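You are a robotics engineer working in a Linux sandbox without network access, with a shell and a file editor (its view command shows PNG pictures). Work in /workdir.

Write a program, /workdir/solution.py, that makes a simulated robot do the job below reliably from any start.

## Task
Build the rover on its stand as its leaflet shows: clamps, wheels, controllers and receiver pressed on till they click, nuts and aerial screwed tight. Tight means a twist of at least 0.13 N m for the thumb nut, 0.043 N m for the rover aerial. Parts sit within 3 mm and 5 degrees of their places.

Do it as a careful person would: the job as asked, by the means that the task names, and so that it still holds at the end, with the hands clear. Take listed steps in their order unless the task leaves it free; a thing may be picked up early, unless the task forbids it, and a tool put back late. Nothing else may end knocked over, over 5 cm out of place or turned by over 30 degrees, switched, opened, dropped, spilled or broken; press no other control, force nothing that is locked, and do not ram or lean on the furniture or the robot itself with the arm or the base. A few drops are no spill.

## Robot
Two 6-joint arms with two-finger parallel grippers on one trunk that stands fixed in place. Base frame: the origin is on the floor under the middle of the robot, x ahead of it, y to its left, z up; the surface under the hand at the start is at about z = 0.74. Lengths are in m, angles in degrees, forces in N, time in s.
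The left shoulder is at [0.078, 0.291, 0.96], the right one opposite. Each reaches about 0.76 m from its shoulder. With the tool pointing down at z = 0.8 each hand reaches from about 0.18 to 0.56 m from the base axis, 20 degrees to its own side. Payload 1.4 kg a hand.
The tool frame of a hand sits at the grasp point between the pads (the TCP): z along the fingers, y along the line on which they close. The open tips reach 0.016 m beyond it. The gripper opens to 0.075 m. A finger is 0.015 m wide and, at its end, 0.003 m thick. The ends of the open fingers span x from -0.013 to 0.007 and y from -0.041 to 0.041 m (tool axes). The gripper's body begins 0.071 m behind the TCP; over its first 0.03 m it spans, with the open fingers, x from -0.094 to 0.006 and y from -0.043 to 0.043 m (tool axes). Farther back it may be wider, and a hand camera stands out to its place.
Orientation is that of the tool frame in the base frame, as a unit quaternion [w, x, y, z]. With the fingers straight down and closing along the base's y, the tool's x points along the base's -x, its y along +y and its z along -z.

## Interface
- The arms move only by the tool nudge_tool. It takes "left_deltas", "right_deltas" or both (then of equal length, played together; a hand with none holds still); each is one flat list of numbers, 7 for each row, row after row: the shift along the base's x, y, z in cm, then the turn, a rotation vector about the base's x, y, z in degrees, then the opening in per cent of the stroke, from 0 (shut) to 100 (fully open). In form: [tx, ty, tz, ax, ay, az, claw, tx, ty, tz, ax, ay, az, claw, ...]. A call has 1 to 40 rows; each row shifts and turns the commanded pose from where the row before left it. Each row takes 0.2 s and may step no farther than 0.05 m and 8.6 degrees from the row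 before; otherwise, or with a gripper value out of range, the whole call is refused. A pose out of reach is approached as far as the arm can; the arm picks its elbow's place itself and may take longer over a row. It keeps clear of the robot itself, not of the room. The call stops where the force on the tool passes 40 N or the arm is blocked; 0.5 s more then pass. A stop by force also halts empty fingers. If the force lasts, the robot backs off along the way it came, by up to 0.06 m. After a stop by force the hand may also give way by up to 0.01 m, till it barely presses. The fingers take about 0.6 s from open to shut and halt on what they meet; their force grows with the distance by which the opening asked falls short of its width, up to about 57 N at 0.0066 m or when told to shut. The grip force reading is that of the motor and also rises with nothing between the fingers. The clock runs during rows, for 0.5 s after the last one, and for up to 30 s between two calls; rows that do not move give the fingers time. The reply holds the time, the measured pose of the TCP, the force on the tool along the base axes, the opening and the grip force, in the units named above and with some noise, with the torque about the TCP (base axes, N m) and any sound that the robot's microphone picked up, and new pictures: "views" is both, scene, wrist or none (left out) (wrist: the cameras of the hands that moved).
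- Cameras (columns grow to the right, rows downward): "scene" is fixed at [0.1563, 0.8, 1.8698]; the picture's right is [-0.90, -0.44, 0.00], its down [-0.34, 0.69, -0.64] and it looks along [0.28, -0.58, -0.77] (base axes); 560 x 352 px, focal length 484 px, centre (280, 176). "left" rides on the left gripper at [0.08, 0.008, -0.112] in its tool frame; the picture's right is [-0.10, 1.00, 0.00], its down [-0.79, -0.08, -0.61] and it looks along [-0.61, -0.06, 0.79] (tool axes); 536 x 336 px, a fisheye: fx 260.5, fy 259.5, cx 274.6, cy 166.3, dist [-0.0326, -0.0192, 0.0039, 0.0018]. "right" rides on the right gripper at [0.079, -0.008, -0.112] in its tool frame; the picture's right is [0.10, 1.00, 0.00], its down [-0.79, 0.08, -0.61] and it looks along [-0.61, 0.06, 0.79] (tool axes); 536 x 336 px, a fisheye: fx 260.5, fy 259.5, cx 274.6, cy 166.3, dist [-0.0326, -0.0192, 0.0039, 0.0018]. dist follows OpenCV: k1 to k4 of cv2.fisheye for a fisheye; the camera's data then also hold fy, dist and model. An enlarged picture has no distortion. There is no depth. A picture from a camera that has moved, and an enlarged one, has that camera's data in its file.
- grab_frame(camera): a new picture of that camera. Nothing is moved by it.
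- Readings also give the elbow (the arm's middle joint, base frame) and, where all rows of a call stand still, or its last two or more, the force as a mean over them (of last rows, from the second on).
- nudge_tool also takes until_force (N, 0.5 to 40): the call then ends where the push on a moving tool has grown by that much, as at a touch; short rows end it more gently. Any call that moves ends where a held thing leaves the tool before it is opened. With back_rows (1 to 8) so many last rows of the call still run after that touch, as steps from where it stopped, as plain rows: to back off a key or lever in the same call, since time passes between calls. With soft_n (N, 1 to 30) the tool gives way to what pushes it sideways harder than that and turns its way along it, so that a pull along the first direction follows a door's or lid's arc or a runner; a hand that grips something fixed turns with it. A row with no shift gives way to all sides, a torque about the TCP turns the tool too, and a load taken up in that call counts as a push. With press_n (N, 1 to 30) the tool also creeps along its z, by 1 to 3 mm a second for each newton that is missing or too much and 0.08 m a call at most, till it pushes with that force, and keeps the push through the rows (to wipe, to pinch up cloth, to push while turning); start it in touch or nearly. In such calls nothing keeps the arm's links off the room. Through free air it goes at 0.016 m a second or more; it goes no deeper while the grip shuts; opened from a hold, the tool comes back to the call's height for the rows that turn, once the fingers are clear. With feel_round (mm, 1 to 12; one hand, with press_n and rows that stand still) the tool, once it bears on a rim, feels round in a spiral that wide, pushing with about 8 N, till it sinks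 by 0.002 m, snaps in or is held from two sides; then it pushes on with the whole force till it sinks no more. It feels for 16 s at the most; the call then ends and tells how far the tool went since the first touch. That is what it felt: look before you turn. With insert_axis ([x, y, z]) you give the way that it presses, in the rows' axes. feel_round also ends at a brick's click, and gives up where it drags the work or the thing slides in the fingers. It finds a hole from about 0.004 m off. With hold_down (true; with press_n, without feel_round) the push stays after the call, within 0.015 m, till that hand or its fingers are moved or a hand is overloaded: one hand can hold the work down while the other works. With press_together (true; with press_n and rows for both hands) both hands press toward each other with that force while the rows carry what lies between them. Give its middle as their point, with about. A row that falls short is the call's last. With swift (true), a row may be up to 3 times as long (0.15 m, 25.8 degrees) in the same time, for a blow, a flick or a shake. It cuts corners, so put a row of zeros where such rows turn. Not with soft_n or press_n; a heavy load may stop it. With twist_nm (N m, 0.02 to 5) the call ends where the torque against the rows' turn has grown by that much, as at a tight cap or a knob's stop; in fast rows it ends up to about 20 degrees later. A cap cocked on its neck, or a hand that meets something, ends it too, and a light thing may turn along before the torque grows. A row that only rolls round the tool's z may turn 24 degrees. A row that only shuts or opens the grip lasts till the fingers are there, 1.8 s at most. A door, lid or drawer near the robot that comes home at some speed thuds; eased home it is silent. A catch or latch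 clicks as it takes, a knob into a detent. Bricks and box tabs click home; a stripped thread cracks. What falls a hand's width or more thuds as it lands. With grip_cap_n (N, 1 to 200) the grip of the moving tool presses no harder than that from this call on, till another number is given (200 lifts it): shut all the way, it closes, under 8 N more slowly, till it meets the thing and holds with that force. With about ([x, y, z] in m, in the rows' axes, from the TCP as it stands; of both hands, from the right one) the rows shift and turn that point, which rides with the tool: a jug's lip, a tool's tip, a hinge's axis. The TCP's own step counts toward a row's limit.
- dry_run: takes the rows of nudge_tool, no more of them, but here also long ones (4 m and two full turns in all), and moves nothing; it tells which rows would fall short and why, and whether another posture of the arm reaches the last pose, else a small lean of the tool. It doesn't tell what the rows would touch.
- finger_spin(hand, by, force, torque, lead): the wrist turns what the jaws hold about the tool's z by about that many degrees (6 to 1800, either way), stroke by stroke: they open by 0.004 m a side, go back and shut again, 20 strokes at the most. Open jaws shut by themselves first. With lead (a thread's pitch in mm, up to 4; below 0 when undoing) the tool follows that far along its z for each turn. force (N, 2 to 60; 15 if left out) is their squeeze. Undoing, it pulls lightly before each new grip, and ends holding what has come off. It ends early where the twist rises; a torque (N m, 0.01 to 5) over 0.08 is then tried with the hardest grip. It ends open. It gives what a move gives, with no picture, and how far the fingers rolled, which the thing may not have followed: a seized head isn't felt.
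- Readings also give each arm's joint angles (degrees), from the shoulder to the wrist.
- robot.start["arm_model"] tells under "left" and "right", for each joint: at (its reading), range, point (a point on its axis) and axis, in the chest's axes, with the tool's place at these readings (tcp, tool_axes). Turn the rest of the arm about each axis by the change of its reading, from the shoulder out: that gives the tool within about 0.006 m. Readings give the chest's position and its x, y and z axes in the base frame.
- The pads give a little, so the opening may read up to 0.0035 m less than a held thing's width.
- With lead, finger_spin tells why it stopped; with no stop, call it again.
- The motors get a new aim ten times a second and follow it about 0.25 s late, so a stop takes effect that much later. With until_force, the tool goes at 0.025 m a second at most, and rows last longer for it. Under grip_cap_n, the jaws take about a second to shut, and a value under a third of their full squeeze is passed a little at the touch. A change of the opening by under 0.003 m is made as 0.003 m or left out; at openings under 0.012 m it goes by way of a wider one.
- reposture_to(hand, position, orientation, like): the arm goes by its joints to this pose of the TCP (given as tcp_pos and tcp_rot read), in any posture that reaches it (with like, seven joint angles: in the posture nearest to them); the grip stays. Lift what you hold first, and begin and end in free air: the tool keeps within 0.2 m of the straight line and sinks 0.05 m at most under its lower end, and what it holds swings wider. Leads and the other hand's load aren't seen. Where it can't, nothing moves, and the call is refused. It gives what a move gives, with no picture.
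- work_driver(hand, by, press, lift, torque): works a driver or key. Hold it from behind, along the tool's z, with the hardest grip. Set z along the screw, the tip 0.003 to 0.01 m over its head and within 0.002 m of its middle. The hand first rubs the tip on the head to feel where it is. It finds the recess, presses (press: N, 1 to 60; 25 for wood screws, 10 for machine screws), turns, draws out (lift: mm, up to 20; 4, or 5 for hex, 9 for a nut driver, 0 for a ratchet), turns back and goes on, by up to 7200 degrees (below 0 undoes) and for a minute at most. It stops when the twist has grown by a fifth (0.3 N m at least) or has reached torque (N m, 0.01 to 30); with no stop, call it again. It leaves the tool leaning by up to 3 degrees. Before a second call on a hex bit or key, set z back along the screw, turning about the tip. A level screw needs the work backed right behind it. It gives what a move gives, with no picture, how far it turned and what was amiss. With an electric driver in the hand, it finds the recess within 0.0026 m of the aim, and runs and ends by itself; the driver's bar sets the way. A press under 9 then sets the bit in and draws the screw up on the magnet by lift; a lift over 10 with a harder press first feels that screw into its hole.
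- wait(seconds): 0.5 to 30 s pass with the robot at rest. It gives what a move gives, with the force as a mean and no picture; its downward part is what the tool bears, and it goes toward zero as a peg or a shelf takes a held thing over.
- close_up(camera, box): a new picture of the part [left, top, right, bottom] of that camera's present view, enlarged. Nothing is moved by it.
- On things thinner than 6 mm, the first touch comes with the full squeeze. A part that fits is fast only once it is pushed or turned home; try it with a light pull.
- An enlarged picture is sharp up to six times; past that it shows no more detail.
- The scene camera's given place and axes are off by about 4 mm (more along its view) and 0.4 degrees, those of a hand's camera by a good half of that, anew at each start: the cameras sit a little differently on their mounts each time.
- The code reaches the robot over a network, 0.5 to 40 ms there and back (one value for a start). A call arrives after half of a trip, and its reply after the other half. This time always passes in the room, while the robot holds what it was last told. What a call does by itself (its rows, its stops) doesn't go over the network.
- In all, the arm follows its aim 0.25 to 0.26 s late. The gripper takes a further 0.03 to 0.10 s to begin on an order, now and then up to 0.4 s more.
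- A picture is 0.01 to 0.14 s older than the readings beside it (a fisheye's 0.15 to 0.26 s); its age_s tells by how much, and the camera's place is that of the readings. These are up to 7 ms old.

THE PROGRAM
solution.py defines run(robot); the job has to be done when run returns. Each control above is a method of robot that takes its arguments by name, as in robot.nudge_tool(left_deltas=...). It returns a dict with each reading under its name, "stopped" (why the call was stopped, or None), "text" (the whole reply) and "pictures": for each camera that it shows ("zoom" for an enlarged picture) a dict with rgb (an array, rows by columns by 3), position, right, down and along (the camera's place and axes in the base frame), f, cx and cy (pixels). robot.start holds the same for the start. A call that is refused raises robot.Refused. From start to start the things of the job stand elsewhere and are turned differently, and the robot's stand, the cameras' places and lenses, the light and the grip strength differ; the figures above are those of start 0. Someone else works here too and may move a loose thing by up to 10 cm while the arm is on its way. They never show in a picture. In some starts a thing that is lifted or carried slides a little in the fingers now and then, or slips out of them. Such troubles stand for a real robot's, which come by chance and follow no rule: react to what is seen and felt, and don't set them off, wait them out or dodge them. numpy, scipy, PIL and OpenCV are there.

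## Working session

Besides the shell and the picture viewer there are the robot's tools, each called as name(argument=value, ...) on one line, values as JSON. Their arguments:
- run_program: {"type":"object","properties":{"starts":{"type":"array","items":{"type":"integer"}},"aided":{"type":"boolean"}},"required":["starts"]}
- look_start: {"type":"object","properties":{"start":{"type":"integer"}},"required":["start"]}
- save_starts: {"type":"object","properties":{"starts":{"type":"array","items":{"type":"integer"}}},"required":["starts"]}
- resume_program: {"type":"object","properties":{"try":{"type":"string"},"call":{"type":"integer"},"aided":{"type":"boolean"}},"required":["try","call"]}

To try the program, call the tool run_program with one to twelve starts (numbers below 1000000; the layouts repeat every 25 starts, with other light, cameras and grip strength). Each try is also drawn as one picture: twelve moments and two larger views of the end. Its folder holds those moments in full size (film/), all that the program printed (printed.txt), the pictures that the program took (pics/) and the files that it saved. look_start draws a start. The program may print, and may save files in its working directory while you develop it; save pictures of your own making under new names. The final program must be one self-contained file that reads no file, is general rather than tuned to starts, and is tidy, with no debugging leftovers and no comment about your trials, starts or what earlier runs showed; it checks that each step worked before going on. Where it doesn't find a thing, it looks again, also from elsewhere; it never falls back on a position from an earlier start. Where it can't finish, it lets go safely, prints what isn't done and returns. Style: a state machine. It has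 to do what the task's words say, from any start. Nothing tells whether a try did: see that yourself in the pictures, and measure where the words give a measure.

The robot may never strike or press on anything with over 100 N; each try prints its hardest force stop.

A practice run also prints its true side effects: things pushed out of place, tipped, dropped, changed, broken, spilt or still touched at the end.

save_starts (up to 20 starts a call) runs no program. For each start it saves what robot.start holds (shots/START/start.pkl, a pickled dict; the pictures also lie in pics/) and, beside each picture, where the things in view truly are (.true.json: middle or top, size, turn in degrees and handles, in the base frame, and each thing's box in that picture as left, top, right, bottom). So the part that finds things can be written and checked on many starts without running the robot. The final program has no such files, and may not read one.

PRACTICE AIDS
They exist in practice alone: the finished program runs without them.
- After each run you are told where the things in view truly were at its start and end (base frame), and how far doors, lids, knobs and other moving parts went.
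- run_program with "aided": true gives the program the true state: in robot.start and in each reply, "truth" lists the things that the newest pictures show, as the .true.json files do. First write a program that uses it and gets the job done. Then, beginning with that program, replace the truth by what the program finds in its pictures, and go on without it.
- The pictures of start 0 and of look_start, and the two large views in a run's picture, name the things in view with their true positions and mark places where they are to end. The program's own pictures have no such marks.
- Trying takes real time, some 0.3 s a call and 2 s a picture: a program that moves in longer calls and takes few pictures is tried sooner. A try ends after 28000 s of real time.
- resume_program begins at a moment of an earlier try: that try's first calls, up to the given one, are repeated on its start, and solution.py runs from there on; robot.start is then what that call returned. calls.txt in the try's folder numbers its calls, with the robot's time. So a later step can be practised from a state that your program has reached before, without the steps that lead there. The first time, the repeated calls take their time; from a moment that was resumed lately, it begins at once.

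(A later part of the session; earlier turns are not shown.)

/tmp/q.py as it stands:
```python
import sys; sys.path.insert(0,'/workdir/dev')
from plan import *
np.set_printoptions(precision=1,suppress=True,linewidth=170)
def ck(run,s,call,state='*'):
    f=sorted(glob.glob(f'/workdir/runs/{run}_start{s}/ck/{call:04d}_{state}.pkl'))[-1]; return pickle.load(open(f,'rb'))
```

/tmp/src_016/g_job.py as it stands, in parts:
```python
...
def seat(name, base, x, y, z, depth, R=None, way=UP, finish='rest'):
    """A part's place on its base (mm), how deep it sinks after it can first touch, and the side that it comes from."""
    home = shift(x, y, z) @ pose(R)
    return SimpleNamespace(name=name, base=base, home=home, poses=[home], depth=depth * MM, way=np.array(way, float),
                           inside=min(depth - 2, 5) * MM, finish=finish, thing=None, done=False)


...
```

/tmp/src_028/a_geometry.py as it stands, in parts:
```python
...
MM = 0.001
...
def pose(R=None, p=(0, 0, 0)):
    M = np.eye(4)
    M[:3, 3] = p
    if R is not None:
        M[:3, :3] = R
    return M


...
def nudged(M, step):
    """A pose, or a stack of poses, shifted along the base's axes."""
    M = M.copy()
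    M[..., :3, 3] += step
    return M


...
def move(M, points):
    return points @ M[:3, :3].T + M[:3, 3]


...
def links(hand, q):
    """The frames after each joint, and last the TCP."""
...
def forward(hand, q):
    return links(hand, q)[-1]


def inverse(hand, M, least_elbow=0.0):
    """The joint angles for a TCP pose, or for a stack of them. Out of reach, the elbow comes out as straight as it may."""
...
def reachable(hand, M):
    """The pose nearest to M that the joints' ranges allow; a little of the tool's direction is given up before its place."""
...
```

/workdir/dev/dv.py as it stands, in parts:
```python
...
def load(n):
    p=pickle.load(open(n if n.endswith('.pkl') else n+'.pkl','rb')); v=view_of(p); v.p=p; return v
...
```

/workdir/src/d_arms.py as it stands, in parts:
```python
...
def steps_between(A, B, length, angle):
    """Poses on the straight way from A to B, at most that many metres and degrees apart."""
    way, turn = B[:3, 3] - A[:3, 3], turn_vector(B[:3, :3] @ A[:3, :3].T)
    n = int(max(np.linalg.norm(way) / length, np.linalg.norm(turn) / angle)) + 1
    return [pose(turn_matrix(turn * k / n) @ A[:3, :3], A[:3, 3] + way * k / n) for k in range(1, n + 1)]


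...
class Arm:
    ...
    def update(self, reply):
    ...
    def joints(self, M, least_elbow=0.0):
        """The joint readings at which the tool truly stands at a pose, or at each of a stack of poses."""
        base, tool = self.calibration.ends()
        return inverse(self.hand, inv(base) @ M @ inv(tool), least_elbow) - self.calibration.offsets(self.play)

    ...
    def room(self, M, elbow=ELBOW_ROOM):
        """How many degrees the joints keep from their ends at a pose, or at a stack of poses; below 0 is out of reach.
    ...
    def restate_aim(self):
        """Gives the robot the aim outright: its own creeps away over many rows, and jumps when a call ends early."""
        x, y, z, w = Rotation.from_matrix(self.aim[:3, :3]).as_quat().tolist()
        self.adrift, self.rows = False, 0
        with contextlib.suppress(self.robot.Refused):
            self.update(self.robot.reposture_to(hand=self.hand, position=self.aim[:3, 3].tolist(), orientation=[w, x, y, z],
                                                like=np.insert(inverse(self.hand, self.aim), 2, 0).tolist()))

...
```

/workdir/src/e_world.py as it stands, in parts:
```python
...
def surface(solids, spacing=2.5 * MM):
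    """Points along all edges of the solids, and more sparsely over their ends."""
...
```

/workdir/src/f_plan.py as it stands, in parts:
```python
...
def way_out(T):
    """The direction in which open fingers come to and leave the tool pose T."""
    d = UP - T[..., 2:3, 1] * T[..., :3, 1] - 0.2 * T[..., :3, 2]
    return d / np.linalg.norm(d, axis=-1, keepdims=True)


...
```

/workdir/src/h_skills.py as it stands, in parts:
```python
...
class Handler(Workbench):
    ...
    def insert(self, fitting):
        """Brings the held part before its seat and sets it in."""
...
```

View /tmp/a.png

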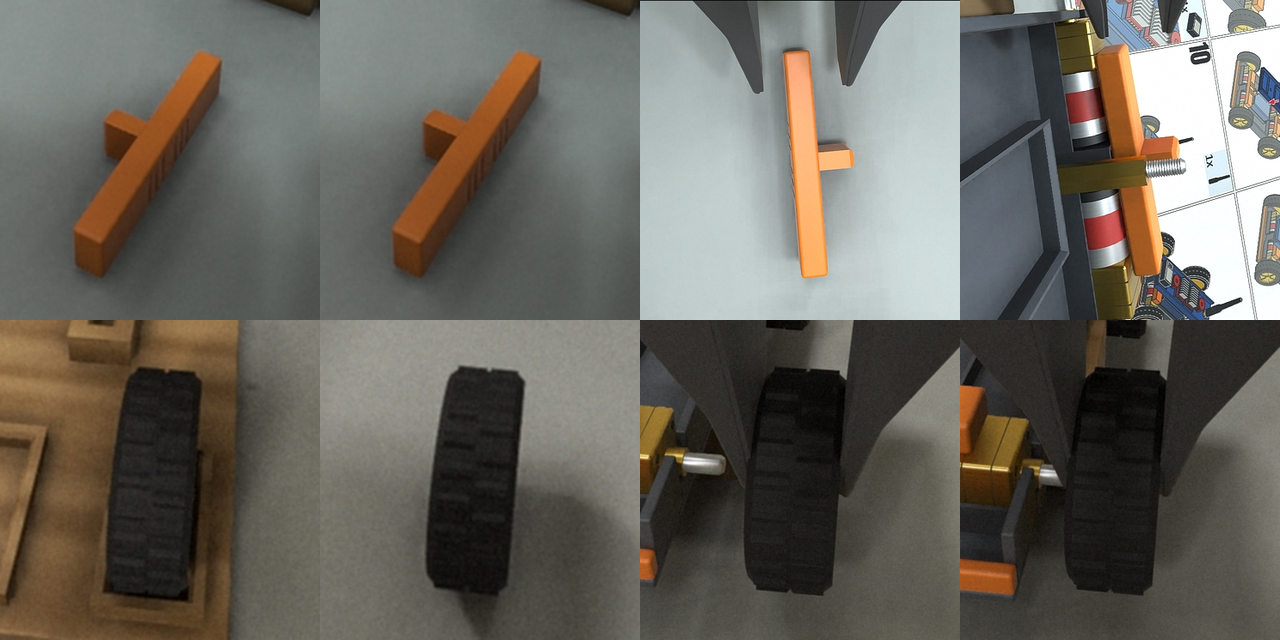

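```bash
cd /workdir; ls runs/029_start82/ck | sed -n 55,75p | tr '\n' ' '; grep -n "^30[2-9]\b\|^ *30[2-9][ .:]" runs/029_start82/calls.txt | cut -c1-600; cat src/a_geometry.py | sed -n 95,179p; cat > /tmp/t.py <<'E'
exec(open('/tmp/q.py').read())
for c,st in ((292,'fit'),(305,'recover'),(308,'check')):
    j=ck('029',82,c,st); a=j.carry.arm
    print(a.hand,a.q,a.pose[:3,3]/MM, 'aim',inverse(a.hand,a.aim), a.room(a.pose))
    fr=links(a.hand,a.q); print([np.round(f[:3,3]/MM) for f in fr])
print(j.carry.leave.tool, a.joints(j.carry.leave.tool), way_out(j.carry.leave.tool))
for t in j.things: print(t.name,t.pose[:3,3]/MM)
E
python /tmp/t.py
```

```text
0245_fasten.pkl 0258_check.pkl 0260_accept.pkl 0260_choose.pkl 0260_inspect.pkl 0260_plan.pkl 0264_plan.pkl 0264_take.pkl 0273_stage.pkl 0281_inspect.pkl 0281_plan.pkl 0284_plan.pkl 0284_take.pkl 0292_fit.pkl 0305_recover.pkl 0308_check.pkl 0311_fasten.pkl 0327_check.pkl 0330_choose.pkl 0330_finish.pkl 0330_inspect.pkl 302:302 512.9 s close_up
303:303 514.7 s nudge_tool
304:304 515.8 s nudge_tool
305:305 517.5 s nudge_tool
306:306 518.3 s reposture_to
307:307 519.4 s nudge_tool
308:308 521.5 s nudge_tool
309:309 521.5 s close_up
    return A @ A.T


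def level(M):
    """The frame at M's origin with the base's axes, as seen from M."""
    return inv(M) @ pose(None, M[:3, 3])


def square_to(v):
    """Two unit vectors at right angles to v and to each other."""
    return np.linalg.svd(v[None])[2][1:]


def heading(v):
    return np.degrees(np.arctan2(v[1], v[0]))


def wrap(a):
    return (a + 180) % 360 - 180


def tool_axes(yaw, lean, side=0.0):
    """Fingers down and camera behind, leaned outward about the closing line, then sideways, then turned."""
    return rz(yaw) @ ry(-lean) @ rx(side) @ np.diag([-1.0, 1.0, -1.0])


# ---------------------------------------------------------------- the arm's kinematics

UPPER, FORE, ELBOW_STEP, WRIST, HAND, CRANK = 0.264, 0.245, 0.06, 0.074, 0.1657, 0.044
LOW = np.array([-75.0, -88, 22, -88, 2, -118])
HIGH = np.array([75.0, 118, 150, 88, 178, 118])


def shoulder(hand):
    return np.array([0.06, 0.3 * SIDE[hand], 0.96])


def links(hand, q):
    """The frames after each joint, and last the TCP."""
    s = SIDE[hand]
    steps = [pose(rz(-s * q[0]), shoulder(hand)), pose(ry(q[1]), (0.02, 0, 0)), pose(ry(q[2]), (0, 0, UPPER)),
             pose(ry(q[3]), (-ELBOW_STEP, 0, FORE)), pose(rx(-s * (q[4] - 90)), (0, 0, WRIST)), pose(rz(-s * q[5])),
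             pose(None, (CRANK, 0, HAND))]
    return list(itertools.accumulate(steps, np.matmul))


def forward(hand, q):
    return links(hand, q)[-1]


def inverse(hand, M, least_elbow=0.0):
    """The joint angles for a TCP pose, or for a stack of them. Out of reach, the elbow comes out as straight as it may."""
    s, x, z = SIDE[hand], M[..., :3, 0].T, M[..., :3, 2].T
    w = (M[..., :3, 3] - shoulder(hand)).T - HAND * z - CRANK * x
    yaw = np.arctan2(w[1], w[0])
    (x_out, x_side), (z_out, z_side) = ((np.cos(yaw) * v[0] + np.sin(yaw) * v[1],
                                         np.cos(yaw) * v[1] - np.sin(yaw) * v[0]) for v in (x, z))
    pitch, swing = np.arctan2(z_out, z[2]) % (2 * np.pi), np.arcsin(np.clip(z_side, -1, 1))
    roll = np.arctan2(np.cos(swing) * x_side - np.sin(swing) * (np.sin(pitch) * x_out + np.cos(pitch) * x[2]),
                      np.cos(pitch) * x_out - np.sin(pitch) * x[2])
    out, up = np.hypot(w[0], w[1]) - 0.02 - WRIST * np.sin(pitch), w[2] - WRIST * np.cos(pitch)
    fore, kink = np.hypot(FORE, ELBOW_STEP), np.arctan2(ELBOW_STEP, FORE)
    bend = np.arccos(np.clip((out ** 2 + up ** 2 - UPPER ** 2 - fore ** 2) / (2 * UPPER * fore), -1, 1))
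    bend = np.maximum(bend, np.radians(least_elbow) - kink)
    lift = np.arctan2(out, up) - np.arctan2(fore * np.sin(bend), UPPER + fore * np.cos(bend))
    elbow = bend + kink
    return np.degrees([-s * yaw, lift, elbow, pitch - lift - elbow, np.pi / 2 + s * swing, -s * roll]).T


def reachable(hand, M):
    """The pose nearest to M that the joints' ranges allow; a little of the tool's direction is given up before its place."""
    nearest = M
    for attempt in range(5):
        P = forward(hand, np.clip(inverse(hand, pose(nearest[:3, :3], M[:3, 3]), LOW[2]), LOW, HIGH))
        if attempt and np.linalg.norm((P - M)[:3, :3]) > 0.2:
            break
        nearest = P
    return nearest


def joint_motions(hand, q, frame):
    """For each joint (a column), the six numbers of the motion that one degree gives, in the axes of frame."""
    s, back = -SIDE[hand], inv(frame)
    return np.array([sign * carry_over(back @ link)[:, axis]
                     for link, axis, sign in zip(links(hand, q), (2, 1, 1, 1, 0, 2), (s, 1, 1, 1, s, s))]).T
right [ 36.2  43.   87.   42.8  76.4 -43.8] [386.9 -27.1 800.2] aim [ 36.3  42.6  86.6  43.3  76.4 -43.8] 38.77621334202113
[array([  60., -300.,  960.]), array([  76., -288.,  960.]), array([ 221., -182., 1153.]), array([ 404.,  -48., 1042.]), array([411., -43., 968.]), array([411., -43., 968.]), array([398., -41., 797.])]
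right [ 42.3  49.3 145.9 -75.7 151.6 111.5] [ 406.5 -131.8  829. ] aim [ 42.3  49.4 145.8 -75.6 151.6 111.6] 4.227049569392079
[array([  60., -300.,  960.]), array([  75., -287.,  960.]), array([ 223., -152., 1132.]), array([ 218., -156.,  880.]), array([ 266., -113.,  844.]), array([ 266., -113.,  844.]), array([ 431., -134.,  801.])]
right [ 50.9  42.9 148.8 -63.7 159.5 114.5] [ 369.3 -110.5  835.8] aim [ 51.1  42.8 148.5 -63.1 159.7 117.8] -2.419381260857778
[array([  60., -300.,  960.]), array([  73., -284.,  960.]), array([ 186., -145., 1153.]), array([ 192., -138.,  901.]), array([228., -93., 856.]), array([228., -93., 856.]), array([ 393., -115.,  811.])]
[[ 0.3  0.2  0.9  0.4]
 [ 0.9 -0.1 -0.3 -0.1]
 [ 0.   1.  -0.2  0.8]
 [ 0.   0.   0.   1. ]] [ 37.9  54.8 141.7 -79.5 146.7 106.2] [-0.9  0.4  0.2]
chassis [ 498.5 -174.1  772.5]
rack [ 508.3 -520.6  738.9]
wheel [ 496.7 -497.5  771.3]
wheel [ 518.2 -544.4  771.7]
rack [474.6 115.1 738.4]
wheel [472.  136.6 774.8]
wheel [476.   87.7 771.9]
holder [460.9 251.3 741.4]
aerial [460.8 250.5 739.3]
battery [ 501.1 -269.   739. ]
deck [ 478.  -655.8  741.5]
nut [ 534.2 -344.6  740.5]
nut [548.4 266.5 738.6]
receiver [ 371.8 -141.1  740.1]
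clamp [ 437.6 -174.7  799.9]
clamp [ 560.6 -174.2  792.8]
motor [ 436.5 -138.6  782.5]
motor [ 560.6 -209.6  782.5]
motor [ 560.7 -138.8  782.5]
motor [ 436.4 -209.4  782.5]
controller [513.2 -49.9 740. ]
controller [ 359.2 -273.9  740.3]
```

```bash
cd /workdir; grep -h "leant" runs/02[0-9]*/log.txt -H | cut -c1-140 | head -30; cat > /tmp/t.py <<'E'
exec(open('/tmp/q.py').read())
def selfgap(hand,q):
    fr=links(hand,q); a=move(fr[2],np.array([-ELBOW_STEP,0,0.05])); b=fr[3][:3,3]
    pts=move(fr[-1],surface(PALM)); t=np.clip((pts-a)@(b-a)/((b-a)@(b-a)),0,1)
    return np.linalg.norm(pts-a-t[:,None]*(b-a),axis=1).min()/MM
rows=[]
for run in ('028','029'):
  for f in glob.glob(f'/workdir/runs/{run}_start*/ck/*_take.pkl'):
    j=pickle.load(open(f,'rb')); a=j.carry.arm
    for h,n in ((j.carry.take,'take'),(j.carry.leave,'leave')):
        for T in (h.tool,nudged(h.tool,HOVER*way_out(h.tool))):
            q=a.joints(T); rows.append((selfgap(a.hand,q),f[14:25],f[-13:-9],h.thing.name if h.thing else j.seat.name,n,a.hand,q))
rows.sort(key=lambda r:r[0])
for r in rows[:25]: print(*r)
print(selfgap('right',np.array([42.3,49.3,145.9,-75.7,151.6,111.5])),selfgap('right',np.array([50.9,42.9,148.8,-63.7,159.5,114.5])))
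E
python /tmp/t.py
```

```text
runs/028_start51/log.txt:[849 1571s]    TEXT the right forearm leant on something, up to 11 N
runs/028_start51/log.txt:[850 1571s]    TEXT the right forearm leant on something, up to 5 N
runs/028_start51/log.txt:[852 1578s]    TEXT the right forearm leant on something, up to 5 N
runs/028_start51/log.txt:[865 1603s]    TEXT the right forearm leant on something, up to 13 N
runs/028_start51/log.txt:[869 1610s]    TEXT the right forearm leant on something, up to 20 N
runs/028_start51/log.txt:[871 1615s]    TEXT the right forearm leant on something, up to 21 N
runs/028_start51/log.txt:[904 1679s]    TEXT the right forearm leant on something, up to 13 N
runs/028_start51/log.txt:[906 1684s]    TEXT the right forearm leant on something, up to 33 N
runs/028_start51/log.txt:[907 1687s]    TEXT the right forearm leant on something, up to 4 N
runs/028_start51/log.txt:[908 1689s]    TEXT the right forearm leant on something, up to 24 N
runs/028_start51/log.txt:[909 1690s]    TEXT the right forearm leant on something, up to 21 N
runs/028_start51/log.txt:[911 1699s]    TEXT the right forearm leant on something, up to 21 N
runs/028_start51/log.txt:[921 1718s]    TEXT the right forearm leant on something, up to 12 N
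runs/028_start51/log.txt:[923 1725s]    TEXT the right forearm leant on something, up to 31 N
runs/028_start51/log.txt:[925 1730s]    TEXT the right forearm leant on something, up to 33 N
runs/028_start51/log.txt:[927 1739s]    TEXT the right forearm leant on something, up to 22 N
runs/028_start51/log.txt:[938 1758s]    TEXT the right forearm leant on something, up to 25 N
runs/028_start51/log.txt:[940 1763s]    TEXT the right forearm leant on something, up to 29 N
runs/028_start51/log.txt:[942 1768s]    TEXT the right forearm leant on something, up to 28 N
runs/028_start51/log.txt:[943 1769s]    TEXT the right forearm leant on something, up to 21 N
runs/028_start51/log.txt:[945 1774s]    TEXT the right forearm leant on something, up to 21 N
runs/028_start51/log.txt:[961 1799s]    TEXT the right forearm leant on something, up to 32 N
runs/029_start82/log.txt:[305 518s]    TEXT the right forearm leant on something, up to 20 N
runs/029_start82/log.txt:[306 518s]    TEXT the right forearm leant on something, up to 13 N
runs/029_start82/log.txt:[308 522s]    TEXT the right forearm leant on something, up to 8 N
4.806450991741587 029_start82 0284 clamp leave right [ 45.8  50.6 147.3 -75.5 154.  112.4]
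5.943426144107988 028_start56 0571 clamp leave right [ 30.8  53.5 142.2 -86.1 148.5 101.7]
5.953643024280977 029_start80 0302 clamp leave left [ 62.6  59.1 102.  -51.9 150.6 107.5]
6.164361905115305 028_start56 0571 clamp leave right [ 38.7  49.  147.8 -80.6 155.7 109.2]
6.492987182679108 028_start56 0420 clamp leave right [ 37.6  51.5 138.  -78.7 150.1 104.2]
6.661343446145777 029_start81 0423 clamp leave right [ 36.7  52.2 138.7 -80.9 149.3 102.8]
6.670934191620134 028_start56 0420 clamp leave right [ 45.1  46.7 142.9 -71.8 156.8 111.9]
6.889671739128708 029_start81 0423 clamp leave right [ 44.3  47.5 143.8 -74.7 156.2 110.2]
7.142846627058669 029_start84 0317 clamp leave left [ 55.9  58.3 105.1 -56.6 149.8 102.2]
7.26778411784588 029_start82 0284 clamp leave right [ 37.8  54.6 141.8 -79.4 146.6 106.1]
7.408072810115482 029_start80 0302 clamp leave left [ 58.5  64.5  92.2 -50.  146.7 104.6]
8.0618277989267 028_start52 0480 clamp leave right [ 36.4  57.8 119.4 -70.3 151.3  99.9]
8.246037321581051 029_start77 0332 clamp leave right [ 36.6  57.9 119.5 -70.2 151.8 100.1]
8.301410734142653 029_start84 0317 clamp leave left [ 52.   63.8  94.7 -53.7 146.1  99.9]
8.75938845564236 028_start56 2923 controller leave right [  0.3  48.9  65.8  62.5  34.  -95.1]
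8.818762281388238 028_start56 2923 controller leave right [  1.1  51.7  71.2  53.2  34.  -93.6]
10.218071283167417 029_start75 0971 controller leave right [ 11.3  63.7  39.   60.1  36.9 -71.3]
10.292737583754212 029_start84 0324 clamp leave left [ 54.2  57.5 108.7 -62.1 143.3  99.7]
10.399316685349797 029_start75 0971 controller leave right [ 12.   65.1  46.5  50.2  37.1 -70.1]
10.440824266006691 028_start52 0480 clamp leave right [ 40.9  53.5 128.8 -72.8 155.6 102.7]
10.640046791251153 029_start77 0332 clamp leave right [ 41.1  53.6 128.8 -72.5 156.1 103.1]
12.417807520664839 028_start56 2581 controller leave right [  1.6  58.2  46.4  71.   39.  -92.9]
12.445353138525599 028_start56 2581 controller leave right [  2.3  59.5  54.1  61.1  39.1 -91.8]
12.463152344181088 028_start56 3184 receiver leave right [  2.8  38.9  93.1  42.2  39.1 -91. ]
12.463168048861577 028_start56 3184 receiver leave right [  1.9  35.   88.6  51.6  39.1 -92.3]
3.942280114217795 7.12909212115367
```

```bash
cd /workdir; ls runs/029_start82/ runs/029_start82/film; cat runs/029_start82/printed.txt | head
```

```text
runs/029_start82/:
calls.txt
ck
film
film.png
log.txt
overview.pkl
pics
printed.txt
solution.py
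tr

runs/029_start82/film:
00_0s.png
01_80s.png
02_150s.png
03_237s.png
04_375s.png
05_589s.png
06_899s.png
07_1113s.png
08_1371s.png
09_1688s.png
10_2081s.png
11_2536s.png
Setback: the motor sits badly in the fingers
Setback: the right arm fell short
SKIPPED 5 clamp
Setback: the deck does not go into its seat
Setback: the deck does not go into its seat
Setback: the controller does not go into its seat
Setback: the controller does not go into its seat
Setback: the controller does not go into its seat
SKIPPED 17 aerial
The rover is built.
```

View /workdir/runs/029_start82/film.png

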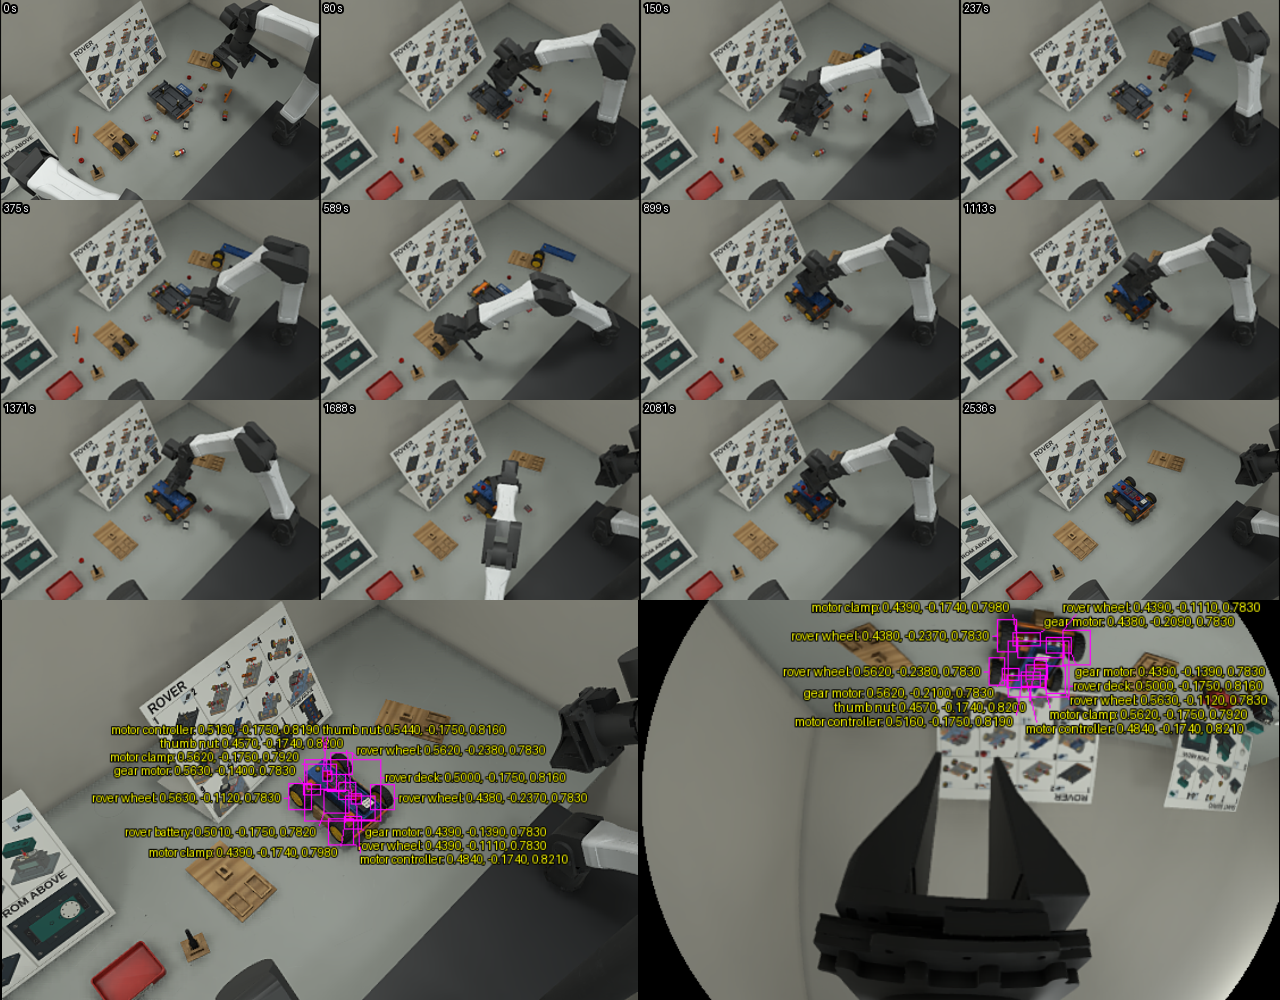

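```bash
cd /workdir; cat > solution.py <<'E'
import sys; sys.path.insert(0,'/workdir/dev')
from harness import *
from i_machine import *
def run(robot):
    a=Arm('right',robot); b=Arm('left',robot); a.other=b; b.other=a
    def go(q,still=1):
        q=np.array(q,float)
        path=[forward('right',x) for x in np.linspace(inverse('right',a.aim),q,int(np.abs(inverse('right',a.aim)-q).max()/4)+2)][1:]
        rows=[]
        for M in path:
            for step in steps_between(a.aim,M,0.049,8.5):
                x=gap(a.aim,step); rows.append([*(x[3:]/10),*x[:3],100]); a.aim=step
        rows+=[[0]*6+[100]]*still
        for i in range(0,len(rows),40):
            r=robot.nudge_tool(right_deltas=[float(v) for row in rows[i:i+40] for v in row]); a.update(r)
        extra=[l for l in r['text'].split('\n') if not l.startswith(('t:','left_','right_','chest','left ','right '))]
        print('ask',q,'got',a.q,np.round(a.pose[:3,3]*1000),extra)
        if r['stopped'] or 'out of reach' in r['text']:
            a.aim=reachable('right',a.read); a.restate_aim()
    go((0,25,100,0,90,0)); go((0,30,125,-60,130,90))
    for yaw in (0,42):
        for q3 in (-80,-65,-50):
            for q4 in (145,152,159):
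                for q5 in (95,103,110,117):
                    go((yaw,38,145,q3,q4,q5))
                go((yaw,38,145,q3,q4-5,90))
E
```

```text
(no output)
```

run_program(starts=[82])

```text
start 82: the program ran to its end; ended at 139 s after 92 calls; force stops 0; side effects: none; picture: runs/030_start82/film.png
truly, at the start (base frame, m): gear motor middle [0.308, -0.025, 0.75], turned 72.0 degrees; gear motor middle [0.292, -0.3, 0.75], turned 124.0 degrees; gear motor middle [0.427, -0.009, 0.75], turned 112.0 degrees; gear motor middle [0.454, -0.349, 0.75], turned 92.0 degrees; rover battery middle [0.503, -0.269, 0.749], turned 90.0 degrees; rover deck middle [0.481, -0.652, 0.747], turned -74.0 degrees; rover wheel middle [0.478, 0.083, 0.772], turned 117.0 degrees; rover wheel middle [0.498, -0.493, 0.772], turned 130.0 degrees; rover wheel middle [0.475, 0.135, 0.772], turned 117.0 degrees; rover wheel middle [0.52, -0.54, 0.772], turned 130.0 degrees; motor clamp middle [0.658, 0.218, 0.748], turned -39.0 degrees; thumb nut middle [0.548, 0.264, 0.746], turned 97.0 degrees; motor clamp middle [0.351, -0.39, 0.748], turned -75.0 degrees; thumb nut middle [0.54, -0.345, 0.746], turned -42.0 degrees; motor controller middle [0.422, -0.281, 0.748], turned -155.0 degrees; motor controller middle [0.514, -0.051, 0.748], turned 70.0 degrees
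truly, at the end (base frame, m): gear motor middle [0.308, -0.025, 0.75], turned 72.0 degrees; gear motor middle [0.292, -0.3, 0.75], turned 124.0 degrees; gear motor middle [0.427, -0.009, 0.75], turned 112.0 degrees; gear motor middle [0.454, -0.349, 0.75], turned 92.0 degrees; rover battery middle [0.503, -0.269, 0.749], turned 90.0 degrees; rover deck middle [0.481, -0.652, 0.747], turned -74.0 degrees; rover wheel middle [0.478, 0.083, 0.772], turned 117.0 degrees; rover wheel middle [0.498, -0.493, 0.772], turned 130.0 degrees; rover wheel middle [0.475, 0.135, 0.772], turned 117.0 degrees; rover wheel middle [0.52, -0.54, 0.772], turned 130.0 degrees; motor clamp middle [0.658, 0.218, 0.748], turned -39.0 degrees; thumb nut middle [0.548, 0.264, 0.746], turned 97.0 degrees; motor clamp middle [0.351, -0.39, 0.748], turned -75.0 degrees; thumb nut middle [0.54, -0.345, 0.746], turned -42.0 degrees; motor controller middle [0.422, -0.281, 0.748], turned -155.0 degrees; motor controller middle [0.514, -0.051, 0.748], turned 70.0 degrees
152.  95.] got [ 41.8  38.  145.3 -65.7 151.2  94.1] [ 442. -125.  834.] []
ask [ 42.  38. 145. -65. 152. 103.] got [ 41.9  38.1 145.2 -65.4 151.7 102.7] [ 443. -125.  839.] []
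ask [ 42.  38. 145. -65. 152. 110.] got [ 41.8  38.1 145.2 -65.1 151.7 109.8] [ 445. -125.  844.] []
ask [ 42.  38. 145. -65. 152. 117.] got [ 42.   38.1 145.  -65.2 151.9 116.7] [ 447. -126.  850.] []
ask [ 42.  38. 145. -65. 147.  90.] got [ 41.9  38.2 145.3 -65.9 146.8  89.9] [ 440. -114.  826.] []
ask [ 42.  38. 145. -65. 159.  95.] got [ 42.   37.9 145.2 -64.9 158.5  94.9] [ 440. -145.  841.] []
ask [ 42.  38. 145. -65. 159. 103.] got [ 42.1  38.1 145.  -65.5 158.8 102.5] [ 442. -144.  848.] []
ask [ 42.  38. 145. -65. 159. 110.] got [ 41.8  38.2 145.2 -66.  158.7 109.5] [ 443. -144.  853.] []
ask [ 42.  38. 145. -65. 159. 117.] got [ 42.   38.3 145.2 -65.9 158.7 116. ] [ 444. -144.  857.] []
ask [ 42.  38. 145. -65. 154.  90.] got [ 42.1  38.3 145.2 -65.2 153.8  90.1] [ 439. -133.  831.] []
ask [ 42.  38. 145. -50. 145.  95.] got [ 41.9  37.7 144.8 -52.9 146.4  95.3] [ 426. -124.  796.] []
ask [ 42.  38. 145. -50. 145. 103.] got [ 41.8  37.5 145.1 -52.1 146.1 102.9] [ 426. -124.  798.] []
ask [ 42.  38. 145. -50. 145. 110.] got [ 41.7  37.8 145.3 -51.6 145.8 109.7] [ 426. -125.  798.] []
ask [ 42.  38. 145. -50. 145. 117.] got [ 41.8  37.9 145.2 -50.6 145.1 116.2] [ 426. -124.  798.] []
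ask [ 42.  38. 145. -50. 140.  90.] got [ 42.   38.2 145.3 -50.9 140.   90. ] [ 414. -115.  775.] []
ask [ 42.  38. 145. -50. 152.  95.] got [ 42.2  38.2 145.1 -50.2 151.6  95. ] [ 420. -144.  791.] []
ask [ 42.  38. 145. -50. 152. 103.] got [ 42.1  38.2 145.2 -50.3 151.8 103. ] [ 423. -143.  796.] []
ask [ 42.  38. 145. -50. 152. 110.] got [ 42.1  38.3 145.  -50.5 151.9 109.5] [ 426. -141.  802.] []
ask [ 42.  38. 145. -50. 152. 117.] got [ 42.   38.4 145.2 -51.6 151.8 115.8] [ 429. -140.  808.] []
ask [ 42.  38. 145. -50. 147.  90.] got [ 42.1  38.2 145.3 -50.7 147.   90.1] [ 417. -134.  783.] []
ask [ 42.  38. 145. -50. 159.  95.] got [ 42.1  38.2 145.4 -50.6 158.5  94.5] [ 420. -163.  802.] []
ask [ 42.  38. 145. -50. 159. 103.] got [ 42.1  37.9 145.2 -50.  158.9 102.8] [ 423. -161.  808.] []
ask [ 42.  38. 145. -50. 159. 110.] got [ 42.1  37.9 145.4 -50.5 158.8 109.6] [ 425. -160.  814.] []
ask [ 42.  38. 145. -50. 159. 117.] got [ 42.   38.2 145.3 -50.7 158.7 115.1] [ 426. -159.  816.] []
ask [ 42.  38. 145. -50. 154.  90.] got [ 42.   37.9 145.1 -50.7 154.   89.8] [ 420. -151.  795.] []
```

```bash
cd /workdir; grep -v "\[\]$" runs/030_start82/printed.txt | cut -c1-330; echo; sed -n 48,62p runs/030_start82/printed.txt | cut -c1-150
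```

```text
ask [ 42.  38. 145. -80. 145.  95.] got [ 41.5  38.2 145.  -79.2 144.3  94.7] [456. -97. 873.] []
ask [ 42.  38. 145. -80. 145. 103.] got [ 41.9  38.2 145.1 -79.3 144.8 102.7] [455. -96. 879.] []
ask [ 42.  38. 145. -80. 145. 110.] got [ 41.9  38.2 145.1 -79.3 144.9 109.9] [456. -97. 885.] []
ask [ 42.  38. 145. -80. 145. 117.] got [ 42.   38.3 145.1 -79.2 144.7 116.4] [456. -97. 888.] []
ask [ 42.  38. 145. -80. 140.  90.] got [ 41.9  37.9 145.1 -79.4 139.6  90.1] [452. -80. 870.] []
ask [ 42.  38. 145. -80. 152.  95.] got [ 42.   37.9 145.  -79.1 151.7  95. ] [ 454. -115.  879.] []
ask [ 42.  38. 145. -80. 152. 103.] got [ 42.   38.1 145.  -79.1 151.7 102.7] [ 454. -116.  883.] []
ask [ 42.  38. 145. -80. 152. 110.] got [ 42.   38.  145.  -79.1 151.8 109.5] [ 455. -116.  889.] []
ask [ 42.  38. 145. -80. 152. 117.] got [ 41.9  38.4 145.  -79.  151.8 116.4] [ 455. -118.  892.] []
ask [ 42.  38. 145. -80. 147.  90.] got [ 42.   38.1 145.1 -79.2 147.1  90.5] [ 453. -103.  871.] []
ask [ 42.  38. 145. -80. 159.  95.] got [ 42.   38.3 144.9 -78.7 158.8  94.6] [ 451. -136.  879.] []
ask [ 42.  38. 145. -80. 159. 103.] got [ 42.   38.1 145.  -78.8 158.8 102.8] [ 451. -136.  886.] []
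ask [ 42.  38. 145. -80. 159. 110.] got [ 42.1  38.4 145.  -78.6 158.8 109.1] [ 451. -137.  888.] []
ask [ 42.  38. 145. -80. 159. 117.] got [ 42.1  38.2 145.  -78.7 158.8 116.8] [ 451. -137.  896.] []
ask [ 42.  38. 145. -80. 154.  90.] got [ 41.9  38.1 145.1 -79.  153.7  90.3] [ 451. -122.  874.] []
```

```bash
cd /workdir; python - <<'E'
s=open('solution.py').read()
s=s[:s.index("    go((0,25,100,0,90,0))")]
s=s.replace("print('ask',q,'got',a.q,np.round(a.pose[:3,3]*1000),extra)","e=links('right',a.q)[3][:3,3]*1000; print('ask',q,'got',a.q,np.round(e),round(np.hypot(e[0],e[1])),extra, [l for l in r['text'].split('\\n') if 'reach' in l or 'lean' in l])")
s=s.replace("a.aim=reachable('right',a.read); a.restate_aim()","a.aim=reachable('right',a.read); a.restate_aim(); return True\n        return 'leant' in r['text']")
s+='''    go((0,25,100,0,90,0)); go((0,30,125,-60,130,90))
    for yaw in (30,42,50,58,68):
        for q2 in (147,):
            go((yaw,35,q2,-80,150,105))
            for q1 in range(40,66,2):
                if go((yaw,q1,q2,-84,150,105),0): break
            go((yaw,35,q2,-80,150,105))
'''
open('solution.py','w').write(s)
E
```

```text
(no output)
```

run_program(starts=[82])

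```text
start 82: the program ran to its end; ended at 46 s after 41 calls; force stops 1, the hardest at 40 N; side effects: none; picture: runs/031_start82/film.png
truly, at the start (base frame, m): gear motor middle [0.308, -0.025, 0.75], turned 72.0 degrees; gear motor middle [0.292, -0.3, 0.75], turned 124.0 degrees; gear motor middle [0.427, -0.009, 0.75], turned 112.0 degrees; gear motor middle [0.454, -0.349, 0.75], turned 92.0 degrees; rover battery middle [0.503, -0.269, 0.749], turned 90.0 degrees; rover deck middle [0.481, -0.652, 0.747], turned -74.0 degrees; rover wheel middle [0.478, 0.083, 0.772], turned 117.0 degrees; rover wheel middle [0.498, -0.493, 0.772], turned 130.0 degrees; rover wheel middle [0.475, 0.135, 0.772], turned 117.0 degrees; rover wheel middle [0.52, -0.54, 0.772], turned 130.0 degrees; motor clamp middle [0.658, 0.218, 0.748], turned -39.0 degrees; thumb nut middle [0.548, 0.264, 0.746], turned 97.0 degrees; motor clamp middle [0.351, -0.39, 0.748], turned -75.0 degrees; thumb nut middle [0.54, -0.345, 0.746], turned -42.0 degrees; motor controller middle [0.422, -0.281, 0.748], turned -155.0 degrees; motor controller middle [0.514, -0.051, 0.748], turned 70.0 degrees
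truly, at the end (base frame, m): gear motor middle [0.308, -0.025, 0.75], turned 72.0 degrees; gear motor middle [0.292, -0.3, 0.75], turned 124.0 degrees; gear motor middle [0.427, -0.009, 0.75], turned 112.0 degrees; gear motor middle [0.454, -0.349, 0.75], turned 92.0 degrees; rover battery middle [0.503, -0.269, 0.749], turned 90.0 degrees; rover deck middle [0.481, -0.652, 0.747], turned -74.0 degrees; rover wheel middle [0.478, 0.083, 0.772], turned 117.0 degrees; rover wheel middle [0.498, -0.493, 0.772], turned 130.0 degrees; rover wheel middle [0.475, 0.135, 0.772], turned 117.0 degrees; rover wheel middle [0.52, -0.54, 0.772], turned 130.0 degrees; motor clamp middle [0.658, 0.218, 0.748], turned -39.0 degrees; thumb nut middle [0.548, 0.264, 0.746], turned 97.0 degrees; motor clamp middle [0.351, -0.39, 0.748], turned -75.0 degrees; thumb nut middle [0.54, -0.345, 0.746], turned -42.0 degrees; motor controller middle [0.422, -0.281, 0.748], turned -155.0 degrees; motor controller middle [0.514, -0.051, 0.748], turned 70.0 degrees
4. 150. 105.] got [ 49.9  41.6 147.  -79.6 149.8 104.6] [ 200. -133.  906.] 241 ['stops so far: 1, the hardest at 40 N'] []
ask [ 50.  44. 147. -84. 150. 105.] got [ 49.9  44.  146.9 -79.7 149.9 104.7] [ 199. -135.  898.] 240 ['stops so far: 1, the hardest at 40 N'] []
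ask [ 50.  46. 147. -84. 150. 105.] got [ 49.8  45.1 147.  -79.9 149.9 105.2] [ 198. -136.  894.] 241 ['the right forearm leant on something, up to 14 N', 'stops so far: 1, the hardest at 40 N'] ['the right forearm leant on something, up to 14 N']
ask [ 50.  35. 147. -80. 150. 105.] got [ 50.1  34.8 147.1 -79.6 150.1 105.3] [ 203. -129.  930.] 240 ['the right forearm leant on something, up to 15 N', 'stops so far: 1, the hardest at 40 N'] ['the right forearm leant on something, up to 15 N']
ask [ 58.  35. 147. -80. 150. 105.] got [ 57.9  34.7 146.8 -79.4 150.  105.2] [ 179. -110.  931.] 210 ['stops so far: 1, the hardest at 40 N'] []
ask [ 58.  40. 147. -84. 150. 105.] got [ 57.9  39.3 146.9 -80.2 150.  105.3] [ 177. -113.  914.] 210 ['stops so far: 1, the hardest at 40 N'] []
ask [ 58.  42. 147. -84. 150. 105.] got [ 58.1  41.7 146.9 -80.3 150.2 105. ] [ 175. -115.  906.] 210 ['stops so far: 1, the hardest at 40 N'] []
ask [ 58.  44. 147. -84. 150. 105.] got [ 58.2  42.  146.9 -80.4 150.3 104.9] [ 175. -115.  905.] 209 ['stops so far: 1, the hardest at 40 N'] ["right hand out of reach, approached as far as the arm can: row 1 (row 1: the arm would meet the robot's body; short by 0.01 m and 1.0 degrees)"]
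ask [ 58.  35. 147. -80. 150. 105.] got [ 57.9  35.3 147.1 -80.2 149.8 104.7] [ 178. -112.  928.] 210 ['stops so far: 1, the hardest at 40 N'] []
ask [ 68.  35. 147. -80. 150. 105.] got [ 67.8  34.8 147.1 -80.  149.9 105. ] [144. -94. 930.] 172 ['stops so far: 1, the hardest at 40 N'] []
ask [ 68.  40. 147. -84. 150. 105.] got [ 67.8  40.2 147.1 -80.9 149.9 104.6] [143. -97. 911.] 173 ['stops so far: 1, the hardest at 40 N'] []
ask [ 68.  42. 147. -84. 150. 105.] got [ 67.9  41.4 147.1 -81.1 149.9 104.7] [142. -98. 907.] 173 ['stops so far: 1, the hardest at 40 N'] []
ask [ 68.  44. 147. -84. 150. 105.] got [ 67.9  41.4 147.1 -81.1 149.9 104.7] [142. -98. 907.] 173 ['stops so far: 1, the hardest at 40 N'] ["right hand out of reach, approached as far as the arm can: row 1 (row 1: the arm would meet the robot's body; short by 0.014 m and 2.0 degrees)"]
ask [ 68.  35. 147. -80. 150. 105.] got [ 68.2  35.5 146.7 -80.6 150.1 105.6] [143. -92. 928.] 170 ['stops so far: 1, the hardest at 40 N'] []
```

```bash
cd /workdir; cut -c1-330 runs/031_start82/printed.txt | sed 's/  */ /g'
```

```text
ask [ 0. 25. 100. 0. 90. 0.] got [-0.1 24.8 99.9 0.2 90.1 -0.1] [ 426. -301. 1110.] 522 [] []
ask [ 0. 30. 125. -60. 130. 90.] got [ 0. 29.6 125. -59.8 129.8 89.7] [ 370. -300. 994.] 476 [] []
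ask [ 30. 35. 147. -80. 150. 105.] got [ 29.9 34.7 146.7 -78.8 149.4 104.4] [ 254. -188. 931.] 316 [] []
ask [ 30. 40. 147. -84. 150. 105.] got [ 30.1 39.4 147.1 -78.5 150.1 105. ] [ 250. -190. 914.] 314 [] []
ask [ 30. 42. 147. -84. 150. 105.] got [ 30.1 41.9 147.1 -78.4 150.2 104.7] [ 248. -191. 905.] 313 [] []
ask [ 30. 44. 147. -84. 150. 105.] got [ 30.1 43.9 147.2 -78.4 150.2 104.8] [ 246. -192. 898.] 312 [] []
ask [ 30. 46. 147. -84. 150. 105.] got [ 30. 45.7 146.9 -78.3 150.3 105. ] [ 245. -193. 892.] 312 [] []
ask [ 30. 48. 147. -84. 150. 105.] got [ 30. 47.9 147. -78.2 150. 104.4] [ 243. -195. 885.] 311 [] []
ask [ 30. 50. 147. -84. 150. 105.] got [ 30. 48.9 147.2 -78.2 150. 105. ] [ 241. -196. 882.] 310 [] []
ask [ 30. 52. 147. -84. 150. 105.] got [ 30.1 50.2 146.8 -78.2 150.9 105.3] [ 240. -195. 877.] 310 [] []
ask [ 30. 54. 147. -84. 150. 105.] got [ 30.2 50.6 146.8 -78.2 151.6 106.5] [ 240. -195. 876.] 309 [] []
ask [ 30. 56. 147. -84. 150. 105.] got [ 30.4 51.1 146.6 -78.2 152.4 108.4] [ 240. -195. 874.] 309 [] []
ask [ 30. 58. 147. -84. 150. 105.] got [ 30.9 51.2 146.2 -78.4 154.6 111.1] [ 240. -192. 874.] 308 ['stops so far: 1, the hardest at 40 N', 'stopped in row 1 (right hand): the force on the tool passed its limit at 40 N (the readings are from after the stop); the commanded pose is now the measured one'] []
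ask [ 30. 35. 147. -80. 150. 105.] got [ 30.1 35.1 146.8 -78.8 150.2 105.2] [ 253. -188. 929.] 315 ['stops so far: 1, the hardest at 40 N'] []
ask [ 42. 35. 147. -80. 150. 105.] got [ 41.9 34.4 147.4 -79.4 149.8 105.3] [ 225. -152. 931.] 271 ['stops so far: 1, the hardest at 40 N'] []
ask [ 42. 40. 147. -84. 150. 105.] got [ 41.8 39.8 147.4 -79. 149.9 104.6] [ 222. -155. 912.] 271 ['stops so far: 1, the hardest at 40 N'] []
ask [ 42. 42. 147. -84. 150. 105.] got [ 42. 41.6 147.5 -79.1 149.9 105.1] [ 220. -156. 906.] 270 ['stops so far: 1, the hardest at 40 N'] []
ask [ 42. 44. 147. -84. 150. 105.] got [ 41.9 44. 147.3 -79.1 150. 105.1] [ 219. -157. 898.] 270 ['stops so far: 1, the hardest at 40 N'] []
ask [ 42. 46. 147. -84. 150. 105.] got [ 42. 45.5 147.3 -79.2 150. 105.4] [ 218. -158. 893.] 269 ['stops so far: 1, the hardest at 40 N'] []
ask [ 42. 48. 147. -84. 150. 105.] got [ 42. 47.6 147.3 -79.3 150. 105.4] [ 216. -160. 886.] 269 ['stops so far: 1, the hardest at 40 N'] []
ask [ 42. 50. 147. -84. 150. 105.] got [ 41.9 48. 147.1 -79.3 150. 105.1] [ 217. -160. 884.] 269 ['the right forearm leant on something, up to 21 N', 'stops so far: 1, the hardest at 40 N'] ['the right forearm leant on something, up to 21 N']
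ask [ 42. 35. 147. -80. 150. 105.] got [ 41.9 35.3 147. -79.3 149.7 105.2] [ 226. -151. 928.] 272 ['the right forearm leant on something, up to 13 N', 'stops so far: 1, the hardest at 40 N'] ['the right forearm leant on something, up to 13 N']
ask [ 50. 35. 147. -80. 150. 105.] got [ 49.6 35.2 147. -79.6 149.5 104.9] [ 204. -130. 929.] 242 ['stops so far: 1, the hardest at 40 N'] []
ask [ 50. 40. 147. -84. 150. 105.] got [ 49.8 39.8 147. -79.5 149.8 104.7] [ 202. -132. 912.] 241 ['stops so far: 1, the hardest at 40 N'] []
ask [ 50. 42. 147. -84. 150. 105.] got [ 49.9 41.6 147. -79.6 149.8 104.6] [ 200. -133. 906.] 241 ['stops so far: 1, the hardest at 40 N'] []
ask [ 50. 44. 147. -84. 150. 105.] got [ 49.9 44. 146.9 -79.7 149.9 104.7] [ 199. -135. 898.] 240 ['stops so far: 1, the hardest at 40 N'] []
ask [ 50. 46. 147. -84. 150. 105.] got [ 49.8 45.1 147. -79.9 149.9 105.2] [ 198. -136. 894.] 241 ['the right forearm leant on something, up to 14 N', 'stops so far: 1, the hardest at 40 N'] ['the right forearm leant on something, up to 14 N']
ask [ 50. 35. 147. -80. 150. 105.] got [ 50.1 34.8 147.1 -79.6 150.1 105.3] [ 203. -129. 930.] 240 ['the right forearm leant on something, up to 15 N', 'stops so far: 1, the hardest at 40 N'] ['the right forearm leant on something, up to 15 N']
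ask [ 58. 35. 147. -80. 150. 105.] got [ 57.9 34.7 146.8 -79.4 150. 105.2] [ 179. -110. 931.] 210 ['stops so far: 1, the hardest at 40 N'] []
ask [ 58. 40. 147. -84. 150. 105.] got [ 57.9 39.3 146.9 -80.2 150. 105.3] [ 177. -113. 914.] 210 ['stops so far: 1, the hardest at 40 N'] []
ask [ 58. 42. 147. -84. 150. 105.] got [ 58.1 41.7 146.9 -80.3 150.2 105. ] [ 175. -115. 906.] 210 ['stops so far: 1, the hardest at 40 N'] []
ask [ 58. 44. 147. -84. 150. 105.] got [ 58.2 42. 146.9 -80.4 150.3 104.9] [ 175. -115. 905.] 209 ['stops so far: 1, the hardest at 40 N'] ["right hand out of reach, approached as far as the arm can: row 1 (row 1: the arm would meet the robot's body; short by 0.01 m and 1.0 degrees)"]
ask [ 58. 35. 147. -80. 150. 105.] got [ 57.9 35.3 147.1 -80.2 149.8 104.7] [ 178. -112. 928.] 210 ['stops so far: 1, the hardest at 40 N'] []
ask [ 68. 35. 147. -80. 150. 105.] got [ 67.8 34.8 147.1 -80. 149.9 105. ] [144. -94. 930.] 172 ['stops so far: 1, the hardest at 40 N'] []
ask [ 68. 40. 147. -84. 150. 105.] got [ 67.8 40.2 147.1 -80.9 149.9 104.6] [143. -97. 911.] 173 ['stops so far: 1, the hardest at 40 N'] []
ask [ 68. 42. 147. -84. 150. 105.] got [ 67.9 41.4 147.1 -81.1 149.9 104.7] [142. -98. 907.] 173 ['stops so far: 1, the hardest at 40 N'] []
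ask [ 68. 44. 147. -84. 150. 105.] got [ 67.9 41.4 147.1 -81.1 149.9 104.7] [142. -98. 907.] 173 ['stops so far: 1, the hardest at 40 N'] ["right hand out of reach, approached as far as the arm can: row 1 (row 1: the arm would meet the robot's body; short by 0.014 m and 2.0 degrees)"]
ask [ 68. 35. 147. -80. 150. 105.] got [ 68.2 35.5 146.7 -80.6 150.1 105.6] [143. -92. 928.] 170 ['stops so far: 1, the hardest at 40 N'] []
```

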